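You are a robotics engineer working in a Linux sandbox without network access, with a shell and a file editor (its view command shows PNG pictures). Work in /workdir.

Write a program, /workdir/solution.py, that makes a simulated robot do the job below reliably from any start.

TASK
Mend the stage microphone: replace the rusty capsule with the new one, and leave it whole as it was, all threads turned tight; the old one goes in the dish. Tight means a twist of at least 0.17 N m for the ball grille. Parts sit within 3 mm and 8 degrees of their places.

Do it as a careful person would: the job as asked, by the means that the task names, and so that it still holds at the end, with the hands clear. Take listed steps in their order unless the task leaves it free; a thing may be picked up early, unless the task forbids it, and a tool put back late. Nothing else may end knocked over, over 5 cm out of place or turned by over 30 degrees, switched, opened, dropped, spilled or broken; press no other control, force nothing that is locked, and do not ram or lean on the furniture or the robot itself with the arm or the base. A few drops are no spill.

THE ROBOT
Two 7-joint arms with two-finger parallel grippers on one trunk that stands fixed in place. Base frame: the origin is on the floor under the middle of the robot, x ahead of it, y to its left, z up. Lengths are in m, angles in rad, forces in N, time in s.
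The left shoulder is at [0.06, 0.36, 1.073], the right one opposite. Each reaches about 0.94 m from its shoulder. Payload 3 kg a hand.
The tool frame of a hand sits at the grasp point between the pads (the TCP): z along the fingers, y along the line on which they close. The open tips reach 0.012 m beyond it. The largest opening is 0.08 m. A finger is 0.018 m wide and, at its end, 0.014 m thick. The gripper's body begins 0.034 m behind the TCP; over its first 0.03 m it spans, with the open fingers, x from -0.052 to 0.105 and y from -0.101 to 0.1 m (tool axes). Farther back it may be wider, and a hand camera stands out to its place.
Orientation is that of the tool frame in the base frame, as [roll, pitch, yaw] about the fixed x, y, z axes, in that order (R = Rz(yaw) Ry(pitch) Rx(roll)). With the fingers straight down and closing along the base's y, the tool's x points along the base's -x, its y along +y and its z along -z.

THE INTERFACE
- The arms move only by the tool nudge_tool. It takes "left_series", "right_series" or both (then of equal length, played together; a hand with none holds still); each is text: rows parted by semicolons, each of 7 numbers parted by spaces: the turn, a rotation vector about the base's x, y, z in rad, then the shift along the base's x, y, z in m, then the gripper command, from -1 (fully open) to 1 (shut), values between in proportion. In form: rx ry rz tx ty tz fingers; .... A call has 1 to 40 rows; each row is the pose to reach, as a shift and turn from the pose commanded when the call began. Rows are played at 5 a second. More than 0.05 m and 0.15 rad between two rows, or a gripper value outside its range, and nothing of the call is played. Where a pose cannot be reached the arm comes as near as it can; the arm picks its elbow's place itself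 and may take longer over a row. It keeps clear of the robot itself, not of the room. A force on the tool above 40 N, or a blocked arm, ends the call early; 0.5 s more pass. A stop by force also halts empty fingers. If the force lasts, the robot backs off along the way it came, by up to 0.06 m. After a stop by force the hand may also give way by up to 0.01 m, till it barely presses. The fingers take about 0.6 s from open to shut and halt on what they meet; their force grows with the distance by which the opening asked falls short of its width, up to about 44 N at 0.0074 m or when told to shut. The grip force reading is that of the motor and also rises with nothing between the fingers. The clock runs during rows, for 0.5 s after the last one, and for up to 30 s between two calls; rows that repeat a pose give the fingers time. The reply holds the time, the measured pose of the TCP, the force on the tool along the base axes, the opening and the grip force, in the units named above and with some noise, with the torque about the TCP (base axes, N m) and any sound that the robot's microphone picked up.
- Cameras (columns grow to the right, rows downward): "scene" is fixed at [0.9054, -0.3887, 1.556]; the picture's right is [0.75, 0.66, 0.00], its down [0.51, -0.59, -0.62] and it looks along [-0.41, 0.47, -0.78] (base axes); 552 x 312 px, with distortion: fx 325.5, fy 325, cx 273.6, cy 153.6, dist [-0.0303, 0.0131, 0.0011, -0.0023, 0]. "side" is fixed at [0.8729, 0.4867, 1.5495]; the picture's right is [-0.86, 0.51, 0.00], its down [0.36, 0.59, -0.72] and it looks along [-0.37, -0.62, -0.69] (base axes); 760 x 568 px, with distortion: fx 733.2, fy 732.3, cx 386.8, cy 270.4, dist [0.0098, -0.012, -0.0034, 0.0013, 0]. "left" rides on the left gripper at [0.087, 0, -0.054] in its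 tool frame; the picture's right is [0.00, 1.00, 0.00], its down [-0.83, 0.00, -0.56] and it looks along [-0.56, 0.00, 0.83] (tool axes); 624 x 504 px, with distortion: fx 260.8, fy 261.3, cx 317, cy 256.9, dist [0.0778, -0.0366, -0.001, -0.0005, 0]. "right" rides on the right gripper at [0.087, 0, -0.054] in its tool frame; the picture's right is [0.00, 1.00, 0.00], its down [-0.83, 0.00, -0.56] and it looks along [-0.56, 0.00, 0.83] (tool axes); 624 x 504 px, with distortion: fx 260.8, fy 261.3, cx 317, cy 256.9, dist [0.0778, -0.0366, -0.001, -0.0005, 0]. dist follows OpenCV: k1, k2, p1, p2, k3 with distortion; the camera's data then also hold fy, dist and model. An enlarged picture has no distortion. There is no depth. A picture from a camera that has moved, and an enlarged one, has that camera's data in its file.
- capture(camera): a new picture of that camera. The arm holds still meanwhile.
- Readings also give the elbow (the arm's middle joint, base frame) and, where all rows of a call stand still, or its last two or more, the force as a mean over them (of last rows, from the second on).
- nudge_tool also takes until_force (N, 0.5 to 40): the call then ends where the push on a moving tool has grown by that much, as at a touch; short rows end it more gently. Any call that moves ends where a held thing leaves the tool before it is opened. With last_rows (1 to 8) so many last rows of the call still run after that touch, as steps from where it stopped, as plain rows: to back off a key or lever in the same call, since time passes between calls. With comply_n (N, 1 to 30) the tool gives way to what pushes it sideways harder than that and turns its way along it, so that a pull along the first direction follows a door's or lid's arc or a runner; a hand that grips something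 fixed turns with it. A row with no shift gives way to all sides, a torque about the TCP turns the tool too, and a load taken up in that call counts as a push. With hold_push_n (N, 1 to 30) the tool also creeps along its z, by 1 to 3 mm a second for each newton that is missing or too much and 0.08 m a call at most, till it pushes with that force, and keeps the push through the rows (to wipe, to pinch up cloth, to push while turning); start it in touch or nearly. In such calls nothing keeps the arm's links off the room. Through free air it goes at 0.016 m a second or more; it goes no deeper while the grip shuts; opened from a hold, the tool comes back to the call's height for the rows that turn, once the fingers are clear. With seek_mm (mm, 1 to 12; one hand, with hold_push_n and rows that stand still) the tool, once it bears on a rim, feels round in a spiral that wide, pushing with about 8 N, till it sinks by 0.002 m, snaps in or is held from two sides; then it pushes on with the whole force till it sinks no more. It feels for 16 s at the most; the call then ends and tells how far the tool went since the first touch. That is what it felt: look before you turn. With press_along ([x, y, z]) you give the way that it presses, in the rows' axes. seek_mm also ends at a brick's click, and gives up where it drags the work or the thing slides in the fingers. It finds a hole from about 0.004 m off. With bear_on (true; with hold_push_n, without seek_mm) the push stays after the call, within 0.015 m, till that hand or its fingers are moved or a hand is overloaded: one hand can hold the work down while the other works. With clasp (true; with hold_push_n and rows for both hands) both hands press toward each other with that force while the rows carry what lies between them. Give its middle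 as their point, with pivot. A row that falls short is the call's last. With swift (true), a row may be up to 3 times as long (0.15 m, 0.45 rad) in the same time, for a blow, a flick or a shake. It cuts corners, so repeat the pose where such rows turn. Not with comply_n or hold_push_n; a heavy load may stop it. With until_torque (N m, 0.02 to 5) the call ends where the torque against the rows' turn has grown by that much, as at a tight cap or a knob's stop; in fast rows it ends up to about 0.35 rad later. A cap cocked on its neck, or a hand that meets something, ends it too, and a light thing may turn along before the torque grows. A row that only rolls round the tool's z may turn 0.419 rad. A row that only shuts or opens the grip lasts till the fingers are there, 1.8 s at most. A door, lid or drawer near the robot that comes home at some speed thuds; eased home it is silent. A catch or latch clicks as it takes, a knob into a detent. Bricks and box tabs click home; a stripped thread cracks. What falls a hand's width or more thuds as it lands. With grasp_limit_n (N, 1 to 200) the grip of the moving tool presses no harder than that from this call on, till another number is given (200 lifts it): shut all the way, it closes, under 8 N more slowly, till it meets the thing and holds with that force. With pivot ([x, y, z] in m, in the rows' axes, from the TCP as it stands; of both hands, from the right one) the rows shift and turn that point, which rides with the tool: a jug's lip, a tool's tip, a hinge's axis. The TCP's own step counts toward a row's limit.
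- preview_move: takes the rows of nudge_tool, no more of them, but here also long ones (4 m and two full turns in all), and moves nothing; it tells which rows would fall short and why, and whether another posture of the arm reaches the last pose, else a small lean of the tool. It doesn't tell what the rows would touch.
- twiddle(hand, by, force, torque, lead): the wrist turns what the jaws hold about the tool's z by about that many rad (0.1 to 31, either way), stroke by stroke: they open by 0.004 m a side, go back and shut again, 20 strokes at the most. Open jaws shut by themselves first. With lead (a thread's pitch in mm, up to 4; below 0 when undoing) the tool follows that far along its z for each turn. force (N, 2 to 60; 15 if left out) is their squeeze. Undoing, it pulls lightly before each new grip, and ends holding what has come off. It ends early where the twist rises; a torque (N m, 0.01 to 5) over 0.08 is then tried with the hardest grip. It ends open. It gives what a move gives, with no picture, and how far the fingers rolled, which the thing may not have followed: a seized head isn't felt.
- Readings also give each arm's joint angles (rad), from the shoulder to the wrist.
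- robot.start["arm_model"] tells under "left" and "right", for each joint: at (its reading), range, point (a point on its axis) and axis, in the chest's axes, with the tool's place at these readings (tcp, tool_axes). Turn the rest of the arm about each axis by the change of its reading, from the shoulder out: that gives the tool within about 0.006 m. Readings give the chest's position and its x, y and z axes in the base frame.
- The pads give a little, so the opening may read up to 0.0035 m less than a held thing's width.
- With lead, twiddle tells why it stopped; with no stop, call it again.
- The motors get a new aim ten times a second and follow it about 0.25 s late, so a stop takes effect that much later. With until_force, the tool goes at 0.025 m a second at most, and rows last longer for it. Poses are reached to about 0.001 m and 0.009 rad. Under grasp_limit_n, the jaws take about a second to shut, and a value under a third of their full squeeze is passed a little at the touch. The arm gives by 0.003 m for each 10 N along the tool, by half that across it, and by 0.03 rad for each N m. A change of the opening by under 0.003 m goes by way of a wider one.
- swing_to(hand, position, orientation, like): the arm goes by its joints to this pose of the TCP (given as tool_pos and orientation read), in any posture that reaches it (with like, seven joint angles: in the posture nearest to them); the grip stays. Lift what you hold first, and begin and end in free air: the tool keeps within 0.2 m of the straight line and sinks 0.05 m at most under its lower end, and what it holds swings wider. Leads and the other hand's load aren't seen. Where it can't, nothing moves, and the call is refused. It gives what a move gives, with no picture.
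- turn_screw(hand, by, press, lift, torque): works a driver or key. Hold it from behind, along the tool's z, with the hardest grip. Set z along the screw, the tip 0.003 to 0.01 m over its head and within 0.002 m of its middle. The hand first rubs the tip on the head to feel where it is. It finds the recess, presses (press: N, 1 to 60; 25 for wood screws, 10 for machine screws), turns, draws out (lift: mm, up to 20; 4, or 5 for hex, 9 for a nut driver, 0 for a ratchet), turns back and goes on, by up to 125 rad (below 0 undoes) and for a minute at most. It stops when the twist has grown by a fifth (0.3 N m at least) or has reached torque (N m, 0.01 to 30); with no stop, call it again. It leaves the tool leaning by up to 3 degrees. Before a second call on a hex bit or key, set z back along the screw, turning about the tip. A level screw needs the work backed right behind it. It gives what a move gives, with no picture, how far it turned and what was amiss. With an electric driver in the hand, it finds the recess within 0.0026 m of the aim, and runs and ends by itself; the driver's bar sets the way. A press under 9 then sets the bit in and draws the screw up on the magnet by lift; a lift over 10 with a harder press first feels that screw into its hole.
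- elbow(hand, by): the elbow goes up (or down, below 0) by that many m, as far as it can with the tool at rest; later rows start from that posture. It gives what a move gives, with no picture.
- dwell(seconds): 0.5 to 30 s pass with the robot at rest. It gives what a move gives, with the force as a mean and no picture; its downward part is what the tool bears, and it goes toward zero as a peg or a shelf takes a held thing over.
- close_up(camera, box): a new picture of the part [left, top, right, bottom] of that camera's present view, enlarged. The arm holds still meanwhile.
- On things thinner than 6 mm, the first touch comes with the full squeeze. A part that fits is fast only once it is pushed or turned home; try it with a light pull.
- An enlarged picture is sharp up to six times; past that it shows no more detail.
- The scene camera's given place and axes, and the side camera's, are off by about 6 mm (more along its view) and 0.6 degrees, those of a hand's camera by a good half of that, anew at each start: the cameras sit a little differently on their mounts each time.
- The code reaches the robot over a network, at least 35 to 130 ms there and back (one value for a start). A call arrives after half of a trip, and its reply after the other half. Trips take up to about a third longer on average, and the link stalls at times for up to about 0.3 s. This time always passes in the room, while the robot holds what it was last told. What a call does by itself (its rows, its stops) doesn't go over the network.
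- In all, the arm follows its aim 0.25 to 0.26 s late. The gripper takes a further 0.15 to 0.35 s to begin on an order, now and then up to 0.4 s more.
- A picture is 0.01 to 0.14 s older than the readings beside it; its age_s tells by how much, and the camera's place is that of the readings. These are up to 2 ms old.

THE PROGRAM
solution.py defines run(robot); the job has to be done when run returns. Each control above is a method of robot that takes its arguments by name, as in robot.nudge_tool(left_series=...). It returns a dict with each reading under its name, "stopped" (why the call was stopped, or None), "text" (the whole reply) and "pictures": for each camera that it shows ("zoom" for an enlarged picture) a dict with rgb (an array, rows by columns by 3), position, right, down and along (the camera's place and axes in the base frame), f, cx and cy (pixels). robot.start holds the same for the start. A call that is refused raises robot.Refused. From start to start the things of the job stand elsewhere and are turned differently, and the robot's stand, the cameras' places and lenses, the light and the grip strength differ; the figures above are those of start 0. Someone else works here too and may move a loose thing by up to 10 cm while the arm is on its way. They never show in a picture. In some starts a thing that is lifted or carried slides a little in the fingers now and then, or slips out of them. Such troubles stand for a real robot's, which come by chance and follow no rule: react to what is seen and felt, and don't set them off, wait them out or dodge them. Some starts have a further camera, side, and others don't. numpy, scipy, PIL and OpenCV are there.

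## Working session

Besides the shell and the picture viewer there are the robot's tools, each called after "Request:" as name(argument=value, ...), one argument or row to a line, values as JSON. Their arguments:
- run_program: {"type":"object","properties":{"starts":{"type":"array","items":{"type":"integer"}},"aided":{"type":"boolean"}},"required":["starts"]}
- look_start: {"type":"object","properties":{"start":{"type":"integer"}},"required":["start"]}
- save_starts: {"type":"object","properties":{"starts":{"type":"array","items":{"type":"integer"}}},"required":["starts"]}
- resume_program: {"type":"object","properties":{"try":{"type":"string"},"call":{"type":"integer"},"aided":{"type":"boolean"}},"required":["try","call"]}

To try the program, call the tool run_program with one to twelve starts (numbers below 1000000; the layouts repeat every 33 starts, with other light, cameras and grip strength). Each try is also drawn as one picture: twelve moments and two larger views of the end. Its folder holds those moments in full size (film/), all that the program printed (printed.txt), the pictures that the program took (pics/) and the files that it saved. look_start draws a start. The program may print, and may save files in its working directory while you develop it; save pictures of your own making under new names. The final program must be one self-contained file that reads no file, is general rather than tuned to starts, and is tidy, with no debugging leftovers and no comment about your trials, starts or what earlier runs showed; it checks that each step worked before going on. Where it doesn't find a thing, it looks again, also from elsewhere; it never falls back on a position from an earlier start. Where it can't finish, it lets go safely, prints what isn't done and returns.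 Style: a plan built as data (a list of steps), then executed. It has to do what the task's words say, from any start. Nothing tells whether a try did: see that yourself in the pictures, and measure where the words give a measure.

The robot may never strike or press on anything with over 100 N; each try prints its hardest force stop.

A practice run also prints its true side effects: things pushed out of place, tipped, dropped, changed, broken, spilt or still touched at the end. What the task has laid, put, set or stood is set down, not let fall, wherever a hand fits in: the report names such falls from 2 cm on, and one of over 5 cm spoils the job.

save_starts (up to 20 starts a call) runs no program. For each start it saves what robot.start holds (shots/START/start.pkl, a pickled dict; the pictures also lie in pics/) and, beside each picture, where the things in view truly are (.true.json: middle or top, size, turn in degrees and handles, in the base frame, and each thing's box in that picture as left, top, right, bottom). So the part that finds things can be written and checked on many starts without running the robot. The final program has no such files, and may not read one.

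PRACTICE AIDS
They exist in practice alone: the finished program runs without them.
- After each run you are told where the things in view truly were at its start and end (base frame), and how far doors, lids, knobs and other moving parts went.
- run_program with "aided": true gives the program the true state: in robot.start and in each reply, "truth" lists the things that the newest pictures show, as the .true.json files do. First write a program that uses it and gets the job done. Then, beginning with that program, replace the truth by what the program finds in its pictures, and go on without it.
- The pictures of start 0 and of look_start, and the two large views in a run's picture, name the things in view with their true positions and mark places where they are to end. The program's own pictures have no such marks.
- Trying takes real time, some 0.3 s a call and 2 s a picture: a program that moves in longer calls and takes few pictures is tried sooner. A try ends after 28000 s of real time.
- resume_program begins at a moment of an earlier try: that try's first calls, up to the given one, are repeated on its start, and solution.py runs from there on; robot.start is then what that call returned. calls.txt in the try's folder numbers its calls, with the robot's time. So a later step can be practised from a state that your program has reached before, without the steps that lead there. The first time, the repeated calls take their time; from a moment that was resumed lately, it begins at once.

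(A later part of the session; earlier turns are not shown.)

```bash
cd /workdir && sed -n 1,330p src/e_job.py
```

```text
# -------------------------------------------------------------------------------------- the job

LEANS = np.radians([0, 10, -10, 20, -20, 30, -30, 40, -40, 50, -50])
SPINS = [turn(angle * UP) for angle in np.linspace(0, 2 * np.pi, 24, endpoint=False)]
GOOD_FIT = {NEW: 0.65, RUSTY: 0.65, LINER: 0.55, GRILLE: 0.4, SOCKET: 0.5}
SIDESTEPS = np.vstack([np.zeros((2, 3)), circle(0.0009, count=4)])
TIGHT = 0.17
FULL_SQUEEZE = 200


class Option(NamedTuple):
    cost: float
    frame: Frame = None
    pose: Pose = None


def cheapest(options):
    return min(options, key=lambda option: option[0], default=Option(np.inf))


def grasp_of(part, lean):
    """The part's pose in the tool's axes when the fingers lean by that much against its axis."""
    axis = np.array([-np.sin(lean), 0, -np.cos(lean)])
    return Pose(-part.grip * axis, axis)


def measure(arm, part, guesses, margin=0.016, **priors):
    """The part's pose from one enlarged picture, or None where it is near none of the guesses."""
    view = arm.close_up(np.mean([guess.at(part.middle) for guess in guesses], axis=0), 1.3 * part.radius + margin)
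    held, good = arm.load is part, GOOD_FIT[part]
    starts = guesses if held else guesses[:1] + [shift_onto_colour(part, view, guess) for guess in guesses]
    if part in (GRILLE, SOCKET):
        priors.update(tilt=1e-3)
    if held and part is NEW:
        for start in starts:
            if pose := vents_pose(view, start):
                return pose
    if held and part in (NEW, RUSTY):   # their gloss mirrors the hand, which blurs the outline
        priors.update(tilt=1e-3, away=1e-4)
        good = 0.35
    fit = max((fit_outline(part, [view], start, **priors) for start in starts), key=lambda each: each.quality)
    if fit.quality < good:
        return None
    return GRILLE.centred(fit.pose.at(GRILLE.middle), mesh_axis(view, fit.pose)) if part is GRILLE else fit.pose


class Room:
    """What a hand has to keep clear of while it handles one part."""

    def __init__(self, job, part):
        self.points = hand_points(opening_for(part))
        self.solid, self.clutter = np.full(GRID.shape[:2], 0.001), job.clutter.copy()
        self.clutter[level_distance(GRID, job.dish) < 1.7 * DISH_RADIUS] = DISH_HEIGHT
        self.clutter[level_distance(GRID, job.dish) < DISH_RADIUS] = DISH_FLOOR
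        columns = [(job.stand, STAND_RADIUS, STAND_HEIGHT), (job.stand, 0.02, SOCKET.seat)]
        for other in (NEW, RUSTY, LINER, GRILLE):
            middle = job.pose(other).at(other.middle)
            if other is part:
                self.clutter[level_distance(GRID, middle) < part.radius + 0.01] = 0
            else:
                columns.append((middle, other.radius, middle[2] - DESK + other.height - other.middle))
        for middle, radius, height in columns:
            self.solid = np.maximum(self.solid, height * (level_distance(GRID, middle) < radius + 0.002))
        self.margins = [(3, self.clutter), (1, cv2.dilate(self.clutter, disc(4))),
                        (10, cv2.dilate(self.solid, disc(3))), (3, cv2.dilate(self.solid, disc(8)))]

    def crowding(self, frame):
        points = frame.outward(self.points)
        cells, heights = cell_of(points), points[:, 2] - DESK
        if np.any(self.solid[cells] > heights):
            return np.inf
        return sum(weight * np.sqrt(np.mean(tops[cells] > heights)) for weight, tops in self.margins)

    def cost(self, arm, frame):
        lean, yaw = arm.lean_and_yaw(frame)
        overreach = arm.overreach(frame)
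        if overreach > 0 or length(lean) > 1.0 or abs(yaw - arm.middle_yaw(frame.origin)) > ROLL_RANGE:
            return np.inf
        return (self.crowding(frame) + length(lean) + 0.3 * ramp(overreach, -0.015, 0)
                + 0.08 * abs(yaw - arm.bearing(frame.origin)))

    def options(self, arm, in_hand, pose):
        """The tool frames, all round the part's axis, that hold it in that pose."""
        for spin in SPINS:
            frame = tool_for(in_hand, pose, frame_about(pose.axis) @ spin @ frame_about(in_hand.axis).T)
            frame = frame.shifted(max(DESK + 0.017 - frame.origin[2], 0) * UP)
            yield Option(self.cost(arm, frame), frame, pose)

    def best(self, arm, in_hand, poses):
        """The best way to hold the part in one of these poses; the earlier ones are preferred."""
        return cheapest(option._replace(cost=option.cost + 0.15 * rank)
                        for rank, pose in enumerate(poses) for option in self.options(arm, in_hand, pose))

    def viewpoint(self, arm, point, axes, distance, all_round=False):
        """A free tool frame with these axes that has the point before the fingers; with `all_round`
        the hand can also turn there."""
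        frame = arm.drawn_in(Frame(point - distance * axes[:, 2], axes))
        tops = np.maximum(self.solid, self.clutter * all_round * (level_distance(GRID, point) > 0.06))
        hand = np.vstack([self.points @ spin for spin in (SPINS if all_round else SPINS[:1])])
        points = frame.outward(hand)
        return arm.drawn_in(frame.shifted(max(np.max(DESK + tops[cell_of(points)] + 0.01 - points[:, 2]), 0) * UP))


class Job:
    """What is known of the desk, and the steps. Each step may be called again after a Trouble."""

    def __init__(self, robot):
        self.arms = [Arm(robot, side) for side in ("left", "right")]
        self.stand = self.dish = self.clutter = None
        self.views = {}
        self.stack = [SOCKET, RUSTY, LINER, GRILLE]
        self.loose = {}

    @property
    def main(self):
        return min(self.arms, key=lambda arm: level_distance(arm.shoulder, self.stand))

    def seat(self, part):
        return Pose(self.stand + part.seat * UP)

    def pose(self, part):
        return self.seat(part) if part in self.stack else self.loose.get(part, Pose(self.stand))

    def over_microphone(self, pose):
        return level_distance(pose.foot, self.stand) < 0.03 and pose.foot[2] > DESK + 0.1

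    def unstack(self, part, pose):
        self.stack = [other for other in self.stack if other is not part]
        self.loose[part] = pose

    def holder(self, part):
        return next((arm for arm in self.arms if arm.load is part), None)

    # Finding things

    def park(self, arm, lookout=0):
        inward = -np.sign(arm.shoulder[1])
        place, yaw = [((0.40, 0.03, 0.13), 0.35), ((0.55, 0.12, 0.16), 0.2), ((0.45, 0.15, 0.22), -0.1)][lookout % 3]
        axes = turn(inward * yaw * UP) @ turn([0, -0.25, 0]) @ FINGERS_DOWN
        goal = Frame(arm.shoulder + np.multiply(place, [1, inward, 1]), axes)
        if length(arm.tool.origin - goal.origin) > 0.01:
            arm.travel(goal)

    def make_way(self, arm):
        for other in self.arms:
            if other is not arm:
                self.park(other)

    def survey(self):
        """Finds the microphone, the dish and the loose parts, from up to three lookouts."""
        missing = {"microphone", "dish"} | {part.name for part in (NEW, RUSTY, LINER, GRILLE)
                                            if part not in self.stack and not self.holder(part)}
        for lookout in range(3):
            for arm in self.arms:
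                self.park(arm, lookout)
            self.views = {arm: arm.look() for arm in self.arms}
            views = list(self.views.values())
            stands, dish = peaks(stand_score(views), 0.63), dish_in(views)
            if stands:
                if self.stand is None or level_distance(stands[0], self.stand) > 0.012:
                    self.stand = stands[0]
                missing.discard("microphone")
            if dish is not None:
                self.dish = dish
                missing.discard("dish")
            for part in (NEW, RUSTY, LINER, GRILLE):
                if part.name in missing and self.stand is not None and self.search(part):
                    missing.discard(part.name)
            if not missing:
                self.clutter = clutter_heights(views)
                return
        raise Trouble("not found: " + ", ".join(sorted(missing)))

    def search(self, part):
        """Looks closely at the microphone's top and at the patches of the part's colour on the desk,
        the nearest to its last place first."""
        nearness = -level_distance(GRID, self.pose(part).foot)
        patches = []
        for arm, view in self.views.items():
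            score = part_score(part, [view])
            rank = np.where(score > 0.3, score + nearness + 0.2 * arm.calibrated, -9)
            patches += [(-rank[cell_of(place)], arm, [Pose(place)]) for place in peaks(rank, -1, 4)]
        if part in self.loose and self.over_microphone(self.loose[part]):
            patches.append((-9, self.main, [Pose(self.seat(part).at(rise)) for rise in (0, part.entry)]))
        for _, arm, guesses in sorted(patches, key=lambda patch: patch[0]):
            pose = measure(arm, part, guesses, margin=0.025, lift=0.003)
            if pose and guesses[0].foot[2] - 0.015 < pose.foot[2] < guesses[-1].foot[2] + 0.015:
                self.loose[part] = pose
                return True
        return False

    def note(self, part, pose):
        if part in self.stack:
            self.stand = at_height(pose.at(part.middle), DESK)
        else:
            self.loose[part] = pose

    def inspect(self, arm, part, axes=None):
        """Brings the hand before the part and measures it."""
        self.make_way(arm)
        guess = self.pose(part)
        axes = turn(arm.bearing(guess.foot) * UP) @ FINGERS_DOWN if axes is None else axes
        room = Room(self, arm.load or part)
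        arm.travel(room.viewpoint(arm, guess.at(part.middle), axes, 0.085 if arm.load else 0.065))
        pose = measure(arm, part, [guess])
        if pose is None:
            raise Trouble(f"the {part.name} is not where it was")
        self.note(part, pose)
        return pose

    def calibrate(self, part, arm=None):
        """Finds how the hand's camera sits on its mount, from views all round one part at two heights."""
        arm = arm or self.main
        pose, room, views = self.inspect(arm, part), Room(self, part), []
        middle, height = pose.at(part.middle), DESK + part.seat * (part in self.stack)
        for distance, sense in ((0.09, 1), (0.025, -1)):
            yaws = arm.middle_yaw(middle) + sense * np.radians([120, 0, -120])
            stops = [room.viewpoint(arm, middle, turn(yaw * UP) @ FINGERS_DOWN, distance, all_round=True)
                     for yaw in yaws]
            for stop in stops:
                (arm.move if views else arm.travel)(stop)
                views.append(arm.close_up(middle, 1.3 * part.radius + 0.016))
        poses = [fit_outline(part, [view], shift_onto_colour(part, view, pose), tilt=0.03).pose for view in views]
        guess = Pose(at_height(np.mean([single.foot for single in poses], axis=0), height), pose.axis)
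        offset = np.mean([(guess.foot - single.foot) @ view.camera.axes for single, view in zip(poses, views)], axis=0)
        rough = np.append(offset, np.zeros(3))
        views = [view.remounted(rough) for view in views]
        fit = fit_outline(part, views, guess, lift=1e-4, tilt=0.03, calibrate=True)
        if fit.quality < GOOD_FIT[part] or max(length(single.foot - guess.foot) for single in poses) > 0.012:
            raise Trouble(f"the views of the {part.name} do not agree")
        arm.mount, arm.calibrated = arm.mount + rough + fit.remount, True
        self.note(part, fit.pose)

    def measure_load(self, arm):
        """Notes how the load sits in the fingers now, and tells by how much it has slid."""
        before = arm.load_pose
        guesses = [Pose(before.foot - slide * UP, before.axis) for slide in (0, 0.005, 0.01, 0.015)]
        pose = measure(arm, arm.load, guesses, lift=0.008) or before
        arm.hold(arm.load, pose)
        return length(pose.foot - before.foot)

    def free_spots(self, arm, part, toward):
        """Bare places on the desk, the nearest to that point first."""
        view = self.views[arm]
        bare = ndimage.median_filter(from_above(view, bare_pixels(view)), 3) > 0.5
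        taken = [(self.stand, STAND_RADIUS + 0.02), (self.dish, 1.7 * DISH_RADIUS)]
        taken += [(pose.foot, other.radius) for other, pose in self.loose.items() if other is not part]
        for middle, radius in taken:
            bare &= level_distance(GRID, middle) > radius
        space = CELL * ndimage.distance_transform_edt(bare)
        usable = (space > 0.04) & (level_distance(GRID, self.stand) < 0.35) & (level_distance(GRID, arm.shoulder) < 0.84)
        score = 6 * np.minimum(space, 0.075) - level_distance(GRID, toward)
        return [Pose(spot) for spot in peaks(np.where(usable, score, -9), -8, 4)]

    # Handling

    def pick(self, part, goals):
        """Takes the part with the hand and grasp that best suit both its place and one of the goals."""
        room, pose = Room(self, part), self.pose(part)
        plans = []
        for arm in self.arms:
            for lean in LEANS:
                in_hand = grasp_of(part, lean)
                here = room.best(arm, in_hand, [pose])
                if np.isfinite(here.cost):
                    there = min(room.best(arm, in_hand, goals).cost, 20)
                    plans.append((here.cost + there + 1.2 * (not arm.calibrated), arm, in_hand, here.frame))
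        if not plans:
            raise Trouble(f"no hand can get at the {part.name}")
        _, arm, in_hand, frame = cheapest(plans)
        arm.open(opening_for(part))
        if not arm.calibrated:
            self.calibrate(part, arm)
        seen = self.inspect(arm, part, frame.axes)
        if level_distance(seen.foot, pose.foot) > 0.012:
            raise Trouble(f"the {part.name} is not where it was")
        frame = tool_for(in_hand, part.centred(seen.at(part.middle)) if seen.tilt < 0.1 else seen, frame.axes)
        if arm.move(frame, 0.005, until_force=4):
            raise Trouble(f"the hand met something on its way to the {part.name}")
        arm.shut(part, part.squeeze)
        self.lift(arm, part, seen)
        return arm

    def lift(self, arm, part, pose):
        """Lifts the gripped part; puts it back if it slides badly or takes the part under it along."""
        start, width, mounted = arm.aim, arm.reading("width"), self.over_microphone(pose)
        self.unstack(part, pose)
        arm.hold(part, pose)
        arm.move(start.shifted((part.entry + 0.008 if mounted else 0.02) * UP), 0.003)
        try:
            if arm.reading("width") < width - 0.004 or self.measure_load(arm) > 0.008:
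                raise Trouble(f"the {part.name} is sliding out of the fingers")
            if mounted:
                self.inspect(arm, self.stack[-1], start.axes)
        except Trouble:
            if arm.load:
                arm.move(start.shifted(-0.003 * UP), 0.003, until_force=4)
                self.let_go(arm)
            raise

    def fetch(self, part, goals):
        """Gets the part into a hand that can bring it to a goal, by way of the desk where need be."""
        for _ in range(3):
            arm = self.holder(part) or self.pick(part, goals)
            option = Room(self, part).best(arm, arm.in_hand, goals)
            if np.isfinite(option.cost):
                return arm, option
            between_arms = np.mean([each.shoulder for each in self.arms], axis=0)
            self.set_down(arm, Room(self, part).best(arm, arm.in_hand, self.free_spots(arm, part, between_arms)))
        raise Trouble(f"no hand can bring the {part.name} to its place")

    def set_down(self, arm, option):
        """Lowers the load until it stands, and lets go."""
        part = arm.load
        if not np.isfinite(option.cost):
            raise Trouble(f"there is no free place for the {part.name}")
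        arm.travel(arm.drawn_in(option.frame.shifted(0.06 * UP)))
        self.measure_load(arm)
        goal = tool_for(arm.in_hand, option.pose, option.frame.axes)
        if arm.move(goal.shifted(0.006 * UP), 0.005, until_force=4):
            raise Trouble(f"something is in the way of the {part.name}")
        if not arm.move(goal.shifted(-0.006 * UP), 0.001, until_force=3):
            raise Trouble(f"the {part.name} found nothing to stand on")
        self.loose[part] = arm.load_pose
        self.let_go(arm)

    def let_go(self, arm):
        arm.open(opening_for(arm.load))
        arm.move(arm.drawn_in(arm.aim.shifted(0.045 * UP)), 0.015)
```

```bash
cd /workdir && sed -n 331,700p src/e_job.py; cat src/z_dev.py; cat build.sh ed.py lg.sh lc.sh dv.py
```

```text
    def set_aside(self, part):
        beside = self.stand + 0.15 * unit(at_height(self.main.shoulder, DESK) - self.stand)
        self.set_down(*self.fetch(part, self.free_spots(self.main, part, beside)))

    def in_dish(self, part):
        return part in self.loose and not self.holder(part) and level_distance(self.loose[part].foot, self.dish) < 0.04

    def discard(self, part):
        if not self.in_dish(part):
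            nearer = [self.dish - 0.02 * heading(arm.bearing(self.dish)) for arm in self.arms]
            arm, option = self.fetch(part, [Pose(place) for place in [self.dish, *nearer]])
            self.make_way(arm)
            arm.travel(Room(self, part).viewpoint(arm, self.dish, option.frame.axes, 0.22))
            dish = dish_in([arm.look()])
            if dish is None or level_distance(dish, self.dish) > 0.018:
                raise Trouble("the dish is not where it was")
            self.dish = dish
            nearer = [self.dish - shift * heading(arm.bearing(self.dish)) for shift in (0, 0.015, 0.025)]
            self.set_down(*self.fetch(part, [Pose(place) for place in nearer]))

    def mount(self, part):
        """Puts the part on the microphone and sees that it sits there."""
        arm, option = self.fetch(part, [self.seat(part)])
        if not any(self.feel_onto_seat(arm, part, option.frame.axes) for _ in range(2)):
            self.set_aside(part)
            raise Trouble(f"the {part.name} did not go on")
        self.loose[part] = arm.load_pose
        self.let_go(arm)
        pose = self.inspect(arm, part, arm.aim.axes)
        if not self.sits(part, pose, part.play):
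            raise Trouble(f"the {part.name} does not sit in its place")
        self.stack.append(part)
        self.note(part, self.loose.pop(part))

    def feel_onto_seat(self, arm, part, axes):
        """Lowers the load onto the microphone; where it meets a rim, it tries a little to the side."""
        self.inspect(arm, self.stack[-1], axes)
        height = part.entry + 0.004
        for offset in SIDESTEPS:
            self.measure_load(arm)
            goal = tool_for(arm.in_hand, self.seat(part), axes).shifted(offset)
            arm.move(goal.shifted(height * UP), 0.01)
            arm.move(goal.shifted(-0.004 * UP), 0.0015, until_force=5)
            height = arm.tool.origin[2] - goal.origin[2] + 0.003
            if height < part.play + 0.003:
                return True
        arm.move(goal.shifted((part.entry + 0.008) * UP), 0.003)
        return False

    def sits(self, part, pose, play):
        return abs(pose.foot[2] - self.seat(part).foot[2]) < play and pose.tilt < 0.12

    # The thread

    def grip_grille(self, arm, rolled, force):
        """Turns the open hand to that part of its range and shuts it round the grille."""
        arm.roll(rolled - arm.rolled)
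        pose = measure(arm, GRILLE, [self.seat(GRILLE)], margin=0.008, lift=0.002)
        if pose is None:
            raise Trouble("the ball grille is not where it was")
        self.note(GRILLE, pose)
        upright = turn(swing(arm.aim.axes[:, 2], -UP)) @ arm.aim.axes
        if arm.move(Frame(pose.at(GRILLE.middle), upright), 0.005, until_force=4):
            raise Trouble("the hand met something on its way to the ball grille")
        arm.shut(GRILLE, force)

    def unscrew(self):
        """Turns the grille until a light pull lifts it. The push keeps the loose stand from turning."""
        arm = self.main
        arm.open(opening_for(GRILLE))
        self.inspect(arm, GRILLE)
        for stroke in range(12):
            self.grip_grille(arm, ROLL_RANGE, GRILLE.squeeze if stroke else FULL_SQUEEZE)
            if stroke == 0:
                arm.move(arm.aim.shifted(-0.0045 * UP), 0.001)
                arm.roll(-0.7, 0.07)
            arm.roll(-ROLL_RANGE - 0.3 - arm.rolled, 0.3, hold_push_n=6, comply_n=1)
            resting = arm.tool
            arm.move(resting)
            held_back = arm.move(resting.shifted(0.007 * UP), 0.0006, until_force=4)
            if not held_back:
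                arm.move(resting, 0.002)
            arm.open(opening_for(GRILLE))
            arm.move(Frame(self.seat(GRILLE).at(GRILLE.middle + 0.003), arm.aim.axes))
            if not held_back:
                return
        raise Trouble("the ball grille does not come off")

    def screw_tight(self):
        """Runs the grille down its thread, then turns on in small steps till the twist is high."""
        arm = self.main
        arm.open(opening_for(GRILLE))
        self.inspect(arm, GRILLE)
        for _ in range(10):
            self.grip_grille(arm, -ROLL_RANGE, GRILLE.squeeze)
            home = arm.roll(2 * ROLL_RANGE, 0.25, hold_push_n=5, comply_n=1, until_torque=0.12)
            arm.open(opening_for(GRILLE))
            arm.move(Frame(self.seat(GRILLE).at(GRILLE.middle + 0.003), arm.aim.axes))
            if home:
                break
        else:
            raise Trouble("the ball grille does not take its thread")
        self.grip_grille(arm, min(arm.rolled, ROLL_RANGE - 1), FULL_SQUEEZE)
        arm.move(arm.aim.shifted(-0.0045 * UP), 0.001)
        twists = []
        while len(twists) < 16 and max(twists, default=0) < 2 * TIGHT and np.sum(np.array(twists) > 1.25 * TIGHT) < 5:
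            arm.roll(0.06, 0.03)
            twists.append(arm.reading("wrist_torque")[2])
        arm.move(Frame(at_height(arm.aim.origin, arm.tool.origin[2]), arm.tool.axes), 0.002)
        arm.open(opening_for(GRILLE))
        if not self.sits(GRILLE, self.inspect(arm, GRILLE, arm.aim.axes), 0.0018):
            raise Trouble("the ball grille has jammed above its seat")
        if max(twists) < 1.25 * TIGHT:
            raise Trouble("the ball grille is not tight")
        print(f"The ball grille was tightened with {max(twists):.2f} N m.")

    def review(self):
        self.survey()
        self.discard(RUSTY)

    def give_up(self):
        """Sets down what the hands hold, at worst straight below them, and draws back."""
        for arm in self.arms:
            with suppress(Trouble):
                if arm.load:
                    self.set_aside(arm.load)
            with suppress(Trouble):
                if arm.load:
                    arm.move(Frame(at_height(arm.aim.origin, DESK), arm.aim.axes), 0.004, until_force=4)
                    self.let_go(arm)
                arm.open(0.08)
                self.park(arm)


class Step(NamedTuple):
    what: str
    action: Callable
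    arguments: tuple = ()
    undo: Callable = None       # comes before another attempt


PLAN = [
    Step("find the microphone, the new capsule and the dish", Job.survey),
    Step("calibrate the hand camera on the grille", Job.calibrate, (GRILLE,)),
    Step("unscrew the grille", Job.unscrew),
    Step("set the grille aside", Job.set_aside, (GRILLE,)),
    Step("set the liner aside", Job.set_aside, (LINER,)),
    Step("put the rusty capsule in the dish", Job.discard, (RUSTY,)),
    Step("plug the new capsule in", Job.mount, (NEW,)),
    Step("put the liner back", Job.mount, (LINER,)),
    Step("put the grille back", Job.mount, (GRILLE,)),
    Step("screw the grille tight", Job.screw_tight, undo=Job.unscrew),
    Step("draw back and check the dish", Job.review),
]
ATTEMPTS = 5


def perform(job, step):
    """Does one step; after a trouble it looks over the desk and tries again."""
    for attempt in range(ATTEMPTS):
        try:
            if attempt:
                job.survey()
                if step.undo:
                    step.undo(job)
            step.action(job, *step.arguments)
            return True
        except Trouble as trouble:
            print(f"While trying to {step.what}: {trouble}.")
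    return False


def run(robot):
    job = Job(robot)
    for index, step in enumerate(PLAN):
        if not perform(job, step):
            job.give_up()
            print("Not done: " + "; ".join(left.what for left in PLAN[index:]) + ".")
            return
    print("The microphone is mended, and the rusty capsule is in the dish.")


# ======================= DEV HARNESS
import pickle as _pk, time as _tm, sys as _sys, traceback as _tb
np.set_printoptions(precision=2, suppress=True, linewidth=220)
_T = {}; _n = [0]; _calls = [0]; _LOG = []; _seen = {}
def _log(*a): _LOG.append(' '.join(str(x) for x in a))
def _who():
    return '<'.join(f.name for f in _tb.extract_stack()[::-1] if not f.name.startswith('_run') and f.name not in ('_who', '_play', 'follow', 'perform', 'run', '<module>', '_perform', '_measure', 'main', '_call'))[:44]
class _R:
    def __init__(s, r): s.r = r; s.start = r.start; s.Refused = r.Refused; s.upd(r.start)
    def upd(s, rep):
        for t in rep.get('truth') or []:
            if isinstance(t, dict) and 'centre' in t:
                _T[t['name']] = t
    def __getattr__(s, name):
        def _call(**kw):
            rep = getattr(s.r, name)(**kw); s.upd(rep); _calls[0] += 1
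            ex = [l for l in rep['text'].split('\n') if not l.startswith(('t:', 'left', 'right', 'chest', 'truth'))]
            if name not in ('capture', 'close_up') and ex: _log('      >>', name, ' | '.join(ex)[:260])
            return rep
        return _call
def _truth(n):
    t = _T.get(n); return f"{np.array(t['centre'])*1e3} z{t['foot_top_z'][0]} tilt{t['tilt']} yaw{t['yaw']}" if t else ''
_play0 = Arm.play
def _play(self, rows, **o):
    want = self.aim.origin + rows[-1][3:]
    try: return _play0(self, rows, **o)
    finally:
        r = self.reading
        _log(f"  #{_calls[0]} t{self.readings['t']} {self.side[0]} {_who()} n{len(rows)} p{r('tool_pos')*1e3} err{(r('tool_pos')-want)*1e3} F{r('force')} Mz{r('wrist_torque')[2]} w{r('width')} q{r('joint angles')}", o or '', _truth(self.load.name) if self.load else '', 'MIC', _truth('stage microphone handle'))
Arm.play = _play
def _keep(fn):
    def f(self, *a):
        v = fn(self, *a); _n[0] += 1
        p = dict(v.picture); p['rgb'] = cv2.imencode('.png', p['rgb'])[1]
        _pk.dump((p, v.mount, v.neutral, tuple(v.tool), a), open('v%03d.pkl' % _n[0], 'wb')); _log(f'  #{_calls[0]} view {_n[0]} {self.side} {fn.__name__}')
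        return v
    return f
Arm.look = _keep(Arm.look); Arm.close_up = _keep(Arm.close_up)
_fit0 = fit_outline
def fit_outline(part, views, guess, **k):
    f = _fit0(part, views, guess, **k); _log('    fit', part.name, 'guess', guess.foot * 1e3, guess.axis, '->', f.pose.foot * 1e3, f.pose.axis, 'q%.2f' % f.quality, (views[0].mount + f.remount) * 1e3 if len(f.remount) else ''); return f
_measure0 = measure
def _measure(arm, part, guess, **k):
    p = _measure0(arm, part, guess, **k)
    _log('  MEASURE', _who(), part.name, None if p is None else f'{p.at(part.height/2)*1e3} z{p.foot[2]*1e3:.1f} tilt{np.degrees(p.tilt):.1f}', 'TRUE', _truth(part.name if part is not SOCKET else 'stage microphone handle')); return p
measure = _measure
_perform0 = perform
def _perform(job, step):
    _log('STEP', step.what, 'call', _calls[0], 'cpu%.0f' % _tm.process_time())
    _pk.dump(dict(stand=job.stand, dish=job.dish, stack=[p.name for p in job.stack], loose={p.name: tuple(q) for p, q in job.loose.items()},
                  arms=[(a.mount, a.neutral, a.calibrated, a.load and a.load.name, a.in_hand and tuple(a.in_hand), a.fingers) for a in job.arms]), open('state%03d.pkl' % _calls[0], 'wb'))
    return _perform0(job, step)
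perform = _perform
_print0 = print
def print(*a): _log('PRINT', *a); _print0(f'#{_calls[0]}', *a)
_run0 = run
def run(robot):
    try: _run0(_R(robot))
    except Exception: _log(_tb.format_exc()); print(_tb.format_exc()[-200:])
    finally: open('log.txt', 'w').write('\n'.join(_LOG) + '\n')
#!/bin/bash
cd /workdir
if [ "$1" = dev ]; then cat src/[a-e]_*.py src/z_dev.py > solution.py; else cat src/[a-e]_*.py > solution.py; fi
python -c "import solution" && wc -l solution.py
import glob
def sub(old,new,count=1):
    hits=[f for f in sorted(glob.glob('/workdir/src/*.py')) if old in open(f).read()]
    n=sum(open(f).read().count(old) for f in hits)
    if n==0 or (count and n!=count): print('!! FAILED',n,repr(old[:70])); return
    for f in hits:
        s=open(f).read(); open(f,'w').write(s.replace(old,new))
def between(a,b,new):
    hits=[f for f in sorted(glob.glob('/workdir/src/*.py')) if a in open(f).read()]
    if len(hits)!=1: print('!! FAILED',len(hits),repr(a)); return
    s=open(hits[0]).read(); i=s.index(a); j=s.index(b,i+len(a)) if b else len(s); open(hits[0],'w').write(s[:i]+new+s[j:])
#!/bin/bash
# lg.sh run pattern
cat /workdir/runs/$1/log.txt | sed -E 's/<?_run_?[a-z_<]*//; s/ +/ /g; s/\[ /[/g' | grep -E "$2"
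#!/bin/bash
# lc.sh run from to [regex]
/workdir/lg.sh $1 . | awk -v a=$2 -v b=$3 '{ if (match($0,/^ #[0-9]+/)) n=substr($0,3,RLENGTH-2)+0; if (n>=a && n<=b) print }' | grep -E "${4:-.}" | sed -E 's/ q\[[^]]*\]//; s/ MIC .*//; s/ yaw[-0-9.]+//g; s/ t[0-9.]+ ([lr]) / \1 /' | cut -c1-190
import pickle,sys,glob,time
exec(''.join(open(f).read() for f in sorted(glob.glob('/workdir/src/[a-e]_*.py'))))
np.set_printoptions(precision=2,suppress=True,linewidth=200)
def lv(run,n):
    d=f'/workdir/runs/{run}'
    p,m,N,t,a=pickle.load(open(f'{d}/v{n:03d}.pkl','rb')); p['rgb']=cv2.imdecode(p['rgb'],1)
    v=View(p,m,N,Frame(*t)); v.args=a; return v
def grey(a): return np.repeat(np.uint8(np.clip(a,0,1)*255)[...,None],3,2)
def bgr(v): return np.ascontiguousarray(v.picture['rgb'][...,::-1])
def sheet(ims,cols=3,w=520):
    ims=[cv2.resize(i,(w,w*503//624),interpolation=cv2.INTER_AREA) for i in ims]; ims+=[ims[0]*0]*(-len(ims)%cols)
    cv2.imwrite('/workdir/v/a.png',np.vstack([np.hstack(ims[k:k+cols]) for k in range(0,len(ims),cols)]))
def draw(part,v,pose):
    im=bgr(v); fr=Frame(pose.foot,frame_about(pose.axis)); P,n=outline(part,fr,v)
    for p in v.project(fr.outward(P)): cv2.circle(im,tuple(np.int32(np.round(p))),1,(0,255,0),-1)
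    a,b=np.int32(v.project(np.array([pose.at(part.middle),pose.at(part.height)]))); cv2.arrowedLine(im,tuple(a),tuple(b),(255,0,255),1)
    return im
if __name__=='__main__':
    sheet([bgr(lv(sys.argv[1],int(n))) for n in sys.argv[2:]])
```

```bash
cd /workdir && ls runs | tail -20; cat runs/022_start17/printed.txt; ./lg.sh 022_start17 'STEP|PRINT'; cat lib_dev.py; cat inhand.py
```

```text
017_start6
017_start7
017_start8
017_start9
018_start0
019_start8
020_start12
021_start1
022_start15
022_start16
022_start17
022_start18
022_start19
022_start20
022_start21
022_start22
022_start23
022_start24
022_start25
022_start26
#120 While trying to plug the new capsule in: the new capsule has slipped out of the fingers.
#133 While trying to plug the new capsule in: the new capsule is not where it was.
#147 While trying to plug the new capsule in: the new capsule is not where it was.
#161 While trying to plug the new capsule in: the new capsule is not where it was.
#175 While trying to plug the new capsule in: the new capsule is not where it was.
#179 Not done: plug the new capsule in; put the liner back; put the grille back; screw the grille tight; draw back and check the dish.
STEP find the microphone, the new capsule and the dish call 0 cpu1
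STEP calibrate the hand camera on the grille call 7 cpu2
STEP unscrew the grille call 21 cpu4
STEP set the grille aside call 63 cpu6
STEP set the liner aside call 79 cpu8
STEP put the rusty capsule in the dish call 94 cpu10
STEP plug the new capsule in call 111 cpu12
PRINT While trying to plug the new capsule in: the new capsule has slipped out of the fingers.
PRINT While trying to plug the new capsule in: the new capsule is not where it was.
PRINT While trying to plug the new capsule in: the new capsule is not where it was.
PRINT While trying to plug the new capsule in: the new capsule is not where it was.
PRINT While trying to plug the new capsule in: the new capsule is not where it was.
PRINT Not done: plug the new capsule in; put the liner back; put the grille back; screw the grille tight; draw back and check the dish.
import pickle, json, glob, numpy as np
def load(s):
    d=pickle.load(open(f'shots/{s}/start.pkl','rb'))
    T={}
    for f in glob.glob(f'shots/{s}/pics/*.true.json'):
        cam=f.split('_')[-1].split('.')[0]
        for t in json.load(open(f))['things']:
            T.setdefault(t['name'],dict(t,cams=[]))['cams'].append(cam)
    return d,T
from dv import *
import re
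PARTS={p.name:p for p in (NEW,RUSTY,LINER,GRILLE,SOCKET)}
def vec(s): return np.array([float(x) for x in s.split()])
def cases(pattern='01[67]', who='measure_load'):
    out=[]
    for d in sorted(glob.glob(f'/workdir/runs/{pattern}*_start*')):
        try: L=open(d+'/log.txt').read().split('\n')
        except Exception: continue
        n=None; guess=None
        for l in L:
            m=re.search(r'view (\d+)',l)
            if m: n=int(m[1]); guess=None
            m=re.search(r'fit (.*) guess \[(.*?)\] \[(.*?)\]',l)
            if m and guess is None: part=PARTS[m[1]]; guess=Pose(vec(m[2])/1e3,unit(vec(m[3])))
            if 'MEASURE '+who in l:
                m=re.search(r'TRUE \[(.*?)\] z(\S+) tilt(\S+)',l)
                r=re.search(r'\[(.*?)\] z(\S+) tilt(\S+) TRUE',l)
                if m: out.append((d.split('/')[-1],n,part,guess,vec(m[1])/1e3,float(m[3]),None if r is None else (vec(r[1])/1e3,float(r[3]))))
    return out
if __name__=='__main__':
    for run,n,part,g,t,tilt,r in cases():
        v=lv(run+'/',n) if 0 else None
        print(run[:12].ljust(12),n,part.name[:5],'true-guess',np.round((t-g.at(part.height/2))*1e3,1),tilt,'| fit-true',None if r is None else (np.round((r[0]-t)*1e3,1),r[1]))
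```

```bash
cd /workdir && ./lg.sh 022_start19 'STEP|PRINT'; ./lg.sh 022_start22 'STEP|PRINT'; ls runs/022_start17 | head -30; ls runs/022_start17/film
```

```text
STEP find the microphone, the new capsule and the dish call 0 cpu0
STEP calibrate the hand camera on the grille call 6 cpu2
STEP unscrew the grille call 20 cpu4
STEP set the grille aside call 62 cpu6
STEP set the liner aside call 78 cpu8
STEP put the rusty capsule in the dish call 93 cpu10
STEP plug the new capsule in call 110 cpu12
PRINT While trying to plug the new capsule in: the new capsule has slipped out of the fingers.
PRINT While trying to plug the new capsule in: the new capsule is not where it was.
PRINT While trying to plug the new capsule in: the new capsule is not where it was.
PRINT While trying to plug the new capsule in: the new capsule is not where it was.
PRINT While trying to plug the new capsule in: the new capsule is not where it was.
PRINT Not done: plug the new capsule in; put the liner back; put the grille back; screw the grille tight; draw back and check the dish.
STEP find the microphone, the new capsule and the dish call 0 cpu0
STEP calibrate the hand camera on the grille call 6 cpu2
STEP unscrew the grille call 20 cpu4
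STEP set the grille aside call 62 cpu6
PRINT While trying to set the grille aside: the ball grille is sliding out of the fingers.
STEP set the liner aside call 93 cpu11
STEP put the rusty capsule in the dish call 108 cpu13
PRINT While trying to put the rusty capsule in the dish: the rusty capsule has slipped out of the fingers.
STEP plug the new capsule in call 127 cpu16
STEP put the liner back call 143 cpu17
STEP put the grille back call 171 cpu20
STEP screw the grille tight call 188 cpu23
PRINT The ball grille was tightened with 0.33 N m.
STEP draw back and check the dish call 234 cpu26
PRINT The microphone is mended, and the rusty capsule is in the dish.
calls.txt
film
film.png
log.txt
pics
printed.txt
solution.py
state000.pkl
state007.pkl
state021.pkl
state063.pkl
state079.pkl
state094.pkl
state111.pkl
v001.pkl
v002.pkl
v003.pkl
v004.pkl
v005.pkl
v006.pkl
v007.pkl
v008.pkl
v009.pkl
v010.pkl
v011.pkl
v012.pkl
v013.pkl
v014.pkl
v015.pkl
v016.pkl
00_0s.png
01_22s.png
02_41s.png
03_61s.png
04_80s.png
05_99s.png
06_124s.png
07_149s.png
08_179s.png
09_212s.png
10_253s.png
11_286s.png
```

```bash
cd /workdir && ./lc.sh 022_start17 111 135; echo; ./lc.sh 022_start19 110 135
```

```text
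 #111 l move<let_go<set_down<discard n6 p[772.9 -27.3 824.4] err[-0.41 0.11 0.01] F[0. -0.6 -0.1] Mz0.02 w0.0403
STEP plug the new capsule in call 111 cpu12
 #112 l open<pick<fetch<mount n1 p[772.9 -27.3 824.2] err[-0.31 0.08 -0.19] F[0.2 -0.7 0.1] Mz-0.02 w0.0403
 #113 l travel<inspect<pick<fetch<mount n17 p[750. 139.5 835.9] err[0.08 0.36 -2.54] F[0.3 -0.3 -0.2] Mz-0.03 w0.0403
 #114 view 31 left close_up
 fit new capsule guess [750.82 139.73 752.64] [-0.01 -0.01 1. ] -> [740.46 137.29 759.84] [0.17 0.07 0.98] q0.28 
 fit new capsule guess [741.91 138.35 752.64] [-0.01 -0.01 1. ] -> [743.96 138.57 749.75] [-0.01 -0. 1. ] q1.00 
 MEASURE inspect<pick<fetch<mount new capsule [743.8 138.55 766.05] z749.8 tilt0.6 TRUE [744. 139. 766.] z0.75 tilt0
 #115 l move<pick<fetch<mount n15 p[744. 139. 775.1] err[0.24 0.46 0.35] F[1. -0.3 1.1] Mz0.02 w0.0403 {'until_force': 4}
 #116 l shut<pick<fetch<mount n1 p[743.9 139. 775. ] err[0.08 0.34 0.16] F[-0.4 -0.5 -0.7] Mz0.06 w0.0233 {'grasp_limit_n': 20}
 #117 l move<lift<pick<fetch<mount n9 p[743.7 139.7 794.7] err[-0.12 1.04 -0.14] F[-0.7 -0.6 -0.9] Mz-0.02 w0.0233 [744. 139. 786.] z0.77 tilt0
 #118 view 32 left close_up
 MEASURE measure_load<lift<pick<fetch<mount new capsule [743.28 138.77 785.74] z769.4 tilt0.2 TRUE [744. 139. 786.] z0.769 tilt0
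 >> nudge_tool stopped in row 7 (left hand): the held thing left the tool; the commanded pose is now the measured one
 #120 l open<play<travel<inspect<feel_onto_seat<<gen n1 p[744.6 139.5 972.4] err[-0.6 -0.5 -2.3] F[-0.9 -0.4 0.5] Mz-0.01 w0.0402
 #120 l travel<inspect<feel_onto_seat<<genexpr><moun n13 p[744.6 139.5 972.4] err[-40.9 -117.72 -1.6 ] F[-0.9 -0.4 0.5] Mz-0.01 w0.0402
PRINT While trying to plug the new capsule in: the new capsule has slipped out of the fingers.
 #121 l travel<park<survey n15 p[461.5 329.4 1203.8] err[1.4 -0.7 0.7] F[0. 0.4 0.6] Mz-0.02 w0.0402
 #122 view 33 left look
 #123 view 34 right look
 #124 view 35 left close_up
 fit new capsule guess [749. 150. 750.] [0. 0. 1.] -> [757.51 151.28 751.3 ] [-0.38 0.11 0.92] q0.45 
 fit new capsule guess [748.99 152.35 750. ] [0. 0. 1.] -> [757.25 151.35 751.2 ] [-0.36 0.1 0.93] q0.47 
 MEASURE search<survey new capsule None TRUE [753. 144. 762.] z0.748 tilt90
 #125 view 36 left close_up
 fit new capsule guess [893. 351. 750.] [0. 0. 1.] -> [903.88 358.85 753.54] [-0.45 -0.24 0.86] q0.14 
 fit new capsule guess [890.67 343.82 750. ] [0. 0. 1.] -> [891.88 345.58 751.47] [-0.39 -0.08 0.92] q0.15 
 MEASURE search<survey new capsule None TRUE [753. 144. 762.] z0.748 tilt90
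 #126 view 37 right close_up
 fit new capsule guess [764. 147. 750.] [0. 0. 1.] -> [746.76 137.5 757.67] [0.72 0.24 0.65] q0.53 
 fit new capsule guess [759.95 139.7 750. ] [0. 0. 1.] -> [755.45 146.06 752.84] [0.07 -0.36 0.93] q0.72 
 MEASURE search<survey new capsule [756.65 140.14 767.98] z752.8 tilt21.8 TRUE [753. 144. 762.] z0.748 tilt90
 #127 view 38 left close_up
 fit rusty capsule guess [782. -39. 750.] [0. 0. 1.] -> [775.95 -31.51 750.65] [-0.01 0.01 1. ] q0.98 
 fit rusty capsule guess [774.92 -31.28 750. ] [0. 0. 1.] -> [776.08 -31.67 750.5 ] [-0.01 0.01 1. ] q0.97 
 MEASURE search<survey rusty capsule [775.79 -31.36 766.95] z750.6 tilt0.8 TRUE [773. -27. 770.] z0.754 tilt0
 #128 view 39 left close_up
 fit foam liner guess [815. 408. 750.] [0. 0. 1.] -> [806.69 407.39 749.91] [-0.02 -0. 1. ] q1.00 
 fit foam liner guess [806.77 406.83 750. ] [0. 0. 1.] -> [806.59 407.38 749.97] [-0.02 -0. 1. ] q1.00 
 MEASURE search<survey foam liner [806.4 407.36 764.46] z749.9 tilt1.1 TRUE [806. 409. 764.] z0.75 tilt0
 #129 view 40 left close_up
 fit ball grille guess [710. 390. 750.] [0. 0. 1.] -> [707.14 389.91 750.13] [-0. -0. 1.] q0.93 
 fit ball grille guess [706.86 389.53 750. ] [0. 0. 1.] -> [707.16 389.92 750.09] [-0. -0. 1.] q0.92 
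 MEASURE search<survey ball grille [707.15 389.91 777.13] z750.1 tilt0.7 TRUE [707. 391. 777.] z0.75 tilt0
 #130 l open<pick<fetch<mount n1 p[461.5 329.4 1203.9] err[1.05 -0.52 0.62] F[-0.5 0.1 -0.1] Mz0.0 w0.0402
 #131 l travel<inspect<pick<fetch<mount n20 p[761.1 113. 830. ] err[-0.64 -1.89 -2.53] F[0.1 0.5 -0.4] Mz-0.03 w0.0402
 #132 l travel<inspect<pick<fetch<mount n2 p[761.9 113.6 831.2] err[0.16 -1.29 -1.33] F[0.8 -0.6 -0.4] Mz-0.01 w0.0402
 #133 view 41 left close_up
 fit new capsule guess [755.45 146.06 752.84] [0.07 -0.36 0.93] -> [754.23 153.29 749.65] [0.22 -0.46 0.86] q0.17 
 fit new capsule guess [748.95 138.24 752.84] [0.07 -0.36 0.93] -> [730.84 107.79 785.09] [0.2 -0.67 0.71] q0.00 
 MEASURE inspect<pick<fetch<mount new capsule None TRUE [753. 144. 762.] z0.748 tilt90
PRINT While trying to plug the new capsule in: the new capsule is not where it was.
 #134 l travel<park<survey n20 p[459. 330.4 1199.7] err[-1.1 0.3 -3.4] F[-0.4 -1.2 0. ] Mz-0.01 w0.0402
 #135 l travel<park<survey n2 p[459.7 331.3 1201. ] err[-0.4 1.2 -2.1] F[0.1 0. 0.9] Mz-0.01 w0.0402

 #110 l move<let_go<set_down<discard n6 p[744.5 0.9 822.8] err[0.91 -0.89 -0.12] F[0.3 -0.4 -0.4] Mz0.0 w0.0403
STEP plug the new capsule in call 110 cpu12
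 #111 l open<pick<fetch<mount n1 p[744.5 1. 822.7] err[0.68 -0.57 -0.19] F[0.7 0.4 0.5] Mz0.02 w0.0403
 #112 l travel<inspect<pick<fetch<mount n20 p[719.3 126.9 917.1] err[-1.64 -1.01 0.77] F[-0.5 -0.8 0.3] Mz0.01 w0.0403
 #113 l travel<inspect<pick<fetch<mount n4 p[721.2 128.7 836.4] err[0.26 0.79 -1.25] F[1.1 -0.2 -0.3] Mz-0.02 w0.0403
 #114 view 30 left close_up
 fit new capsule guess [721.73 128.11 751.86] [-0.01 -0. 1. ] -> [714.5 105.7 777.28] [0.03 0.16 0.99] q0.04 
 fit new capsule guess [718.1 119.21 751.86] [-0.01 -0. 1. ] -> [718.1 120.83 749.73] [-0. -0.01 1. ] q1.00 
 MEASURE inspect<pick<fetch<mount new capsule [718.04 120.67 766.03] z749.7 tilt0.6 TRUE [717. 120. 766.] z0.75 tilt0
 #115 l move<pick<fetch<mount n15 p[718.3 120.1 774.4] err[0.28 -0.53 -0.33] F[-0.1 0.3 0.4] Mz-0.05 w0.0403 {'until_force': 4}
 #116 l shut<pick<fetch<mount n1 p[718.7 120.9 774.7] err[0.61 0.4 0.05] F[0.5 0.7 0. ] Mz-0.03 w0.0234 {'grasp_limit_n': 20}
 #117 l move<lift<pick<fetch<mount n9 p[719.2 121.1 795.1] err[1.11 0.6 0.45] F[0. 0.1 0.1] Mz0.0 w0.0234 [719. 120. 787.] z0.77 tilt0
 #118 view 31 left close_up
 MEASURE measure_load<lift<pick<fetch<mount new capsule [719.63 120.43 786.48] z770.2 tilt0.1 TRUE [719. 120. 787.] z0.77 tilt0
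 >> nudge_tool stopped in row 8 (left hand): the held thing left the tool; the commanded pose is now the measured one
 #120 l open<play<travel<inspect<feel_onto_seat<<gen n1 p[718.4 126.4 997.3] err[0.4 0.3 -0.6] F[-0.9 0.3 -0.9] Mz-0.02 w0.0401
 #120 l travel<inspect<feel_onto_seat<<genexpr><moun n20 p[718.4 126.4 997.3] err[4.69 -110.2 23.3 ] F[-0.9 0.3 -0.9] Mz-0.02 w0.0401
PRINT While trying to plug the new capsule in: the new capsule has slipped out of the fingers.
 #121 l travel<park<survey n18 p[459.2 330. 1202.1] err[-0.8 0.1 -0.9] F[0.3 0. 0. ] Mz0.0 w0.0401
 #122 view 32 left look
 #123 view 33 right look
 #124 view 34 left close_up
 fit new capsule guess [839. 72. 750.] [0. 0. 1.] -> [856.77 68.52 750.77] [-0.36 -0.14 0.92] q1.00 
 fit new capsule guess [848.24 65.74 750. ] [0. 0. 1.] -> [857.23 68.35 750.5 ] [-0.36 -0.14 0.92] q0.99 
 MEASURE search<survey new capsule [850.98 66.2 765.83] z750.8 tilt22.5 TRUE [859. 55. 762.] z0.745 tilt90
 #125 view 35 left close_up
 fit rusty capsule guess [755. -9. 750.] [0. 0. 1.] -> [750.13 -3.06 752.75] [0.29 -0.23 0.93] q0.29 
 fit rusty capsule guess [746.05 1.18 750. ] [0. 0. 1.] -> [747.64 -0.18 750.23] [0. 0. 1.] q0.97 
 MEASURE search<survey rusty capsule [747.72 -0.12 766.53] z750.2 tilt0.4 TRUE [742. 2. 770.] z0.754 tilt0
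 #126 view 36 left close_up
 fit foam liner guess [758. 387. 750.] [0. 0. 1.] -> [751.84 388.18 749.93] [-0.02 0. 1. ] q1.00 
 fit foam liner guess [752.01 388.51 750. ] [0. 0. 1.] -> [751.84 388.18 749.92] [-0.02 0. 1. ] q1.00 
 MEASURE search<survey foam liner [751.62 388.19 764.48] z749.9 tilt0.9 TRUE [752. 387. 764.] z0.75 tilt0
 #127 view 37 left close_up
 fit ball grille guess [653. 378. 750.] [0. 0. 1.] -> [650.97 378.64 750. ] [-0. 0. 1.] q0.92 
 fit ball grille guess [650.67 378.83 750. ] [0. 0. 1.] -> [650.98 378.64 749.99] [-0. 0. 1.] q0.92 
 MEASURE search<survey ball grille [650.98 378.65 777. ] z750.0 tilt0.6 TRUE [651. 378. 777.] z0.75 tilt0
 #128 l open<pick<fetch<mount n1 p[459.2 330. 1202.1] err[-0.6 0.08 -0.67] F[-0.7 0.1 0.4] Mz0.02 w0.0401
 #129 l travel<inspect<pick<fetch<mount n20 p[829.6 69.3 832.2] err[1.75 1.84 0.91] F[-0.6 0.3 0.3] Mz-0.02 w0.0401
 #130 l travel<inspect<pick<fetch<mount n1 p[828.6 68. 832.2] err[0.75 0.54 0.91] F[-0.1 0.4 0.2] Mz-0.01 w0.0401
 #131 view 38 left close_up
 fit new capsule guess [856.77 68.52 750.77] [-0.36 -0.14 0.92] -> [859.12 62.92 753. ] [-0.42 0.16 0.9 ] q0.18 
 fit new capsule guess [863.14 70.71 750.77] [-0.36 -0.14 0.92] -> [856.68 62.98 756.09] [-0.14 0.38 0.91] q0.37 
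 MEASURE inspect<pick<fetch<mount new capsule None TRUE [859. 55. 762.] z0.745 tilt90
PRINT While trying to plug the new capsule in: the new capsule is not where it was.
 #132 l travel<park<survey n20 p[459.4 326.9 1201.8] err[-0.6 -3. -1.2] F[-0.3 -0.1 0.8] Mz0.02 w0.0401
 #133 l travel<park<survey n1 p[459.9 329.4 1202. ] err[-0.1 -0.5 -1. ] F[-0.4 0.6 -0.3] Mz0.0 w0.0401
 #134 view 39 left look
 #135 view 40 right look
```

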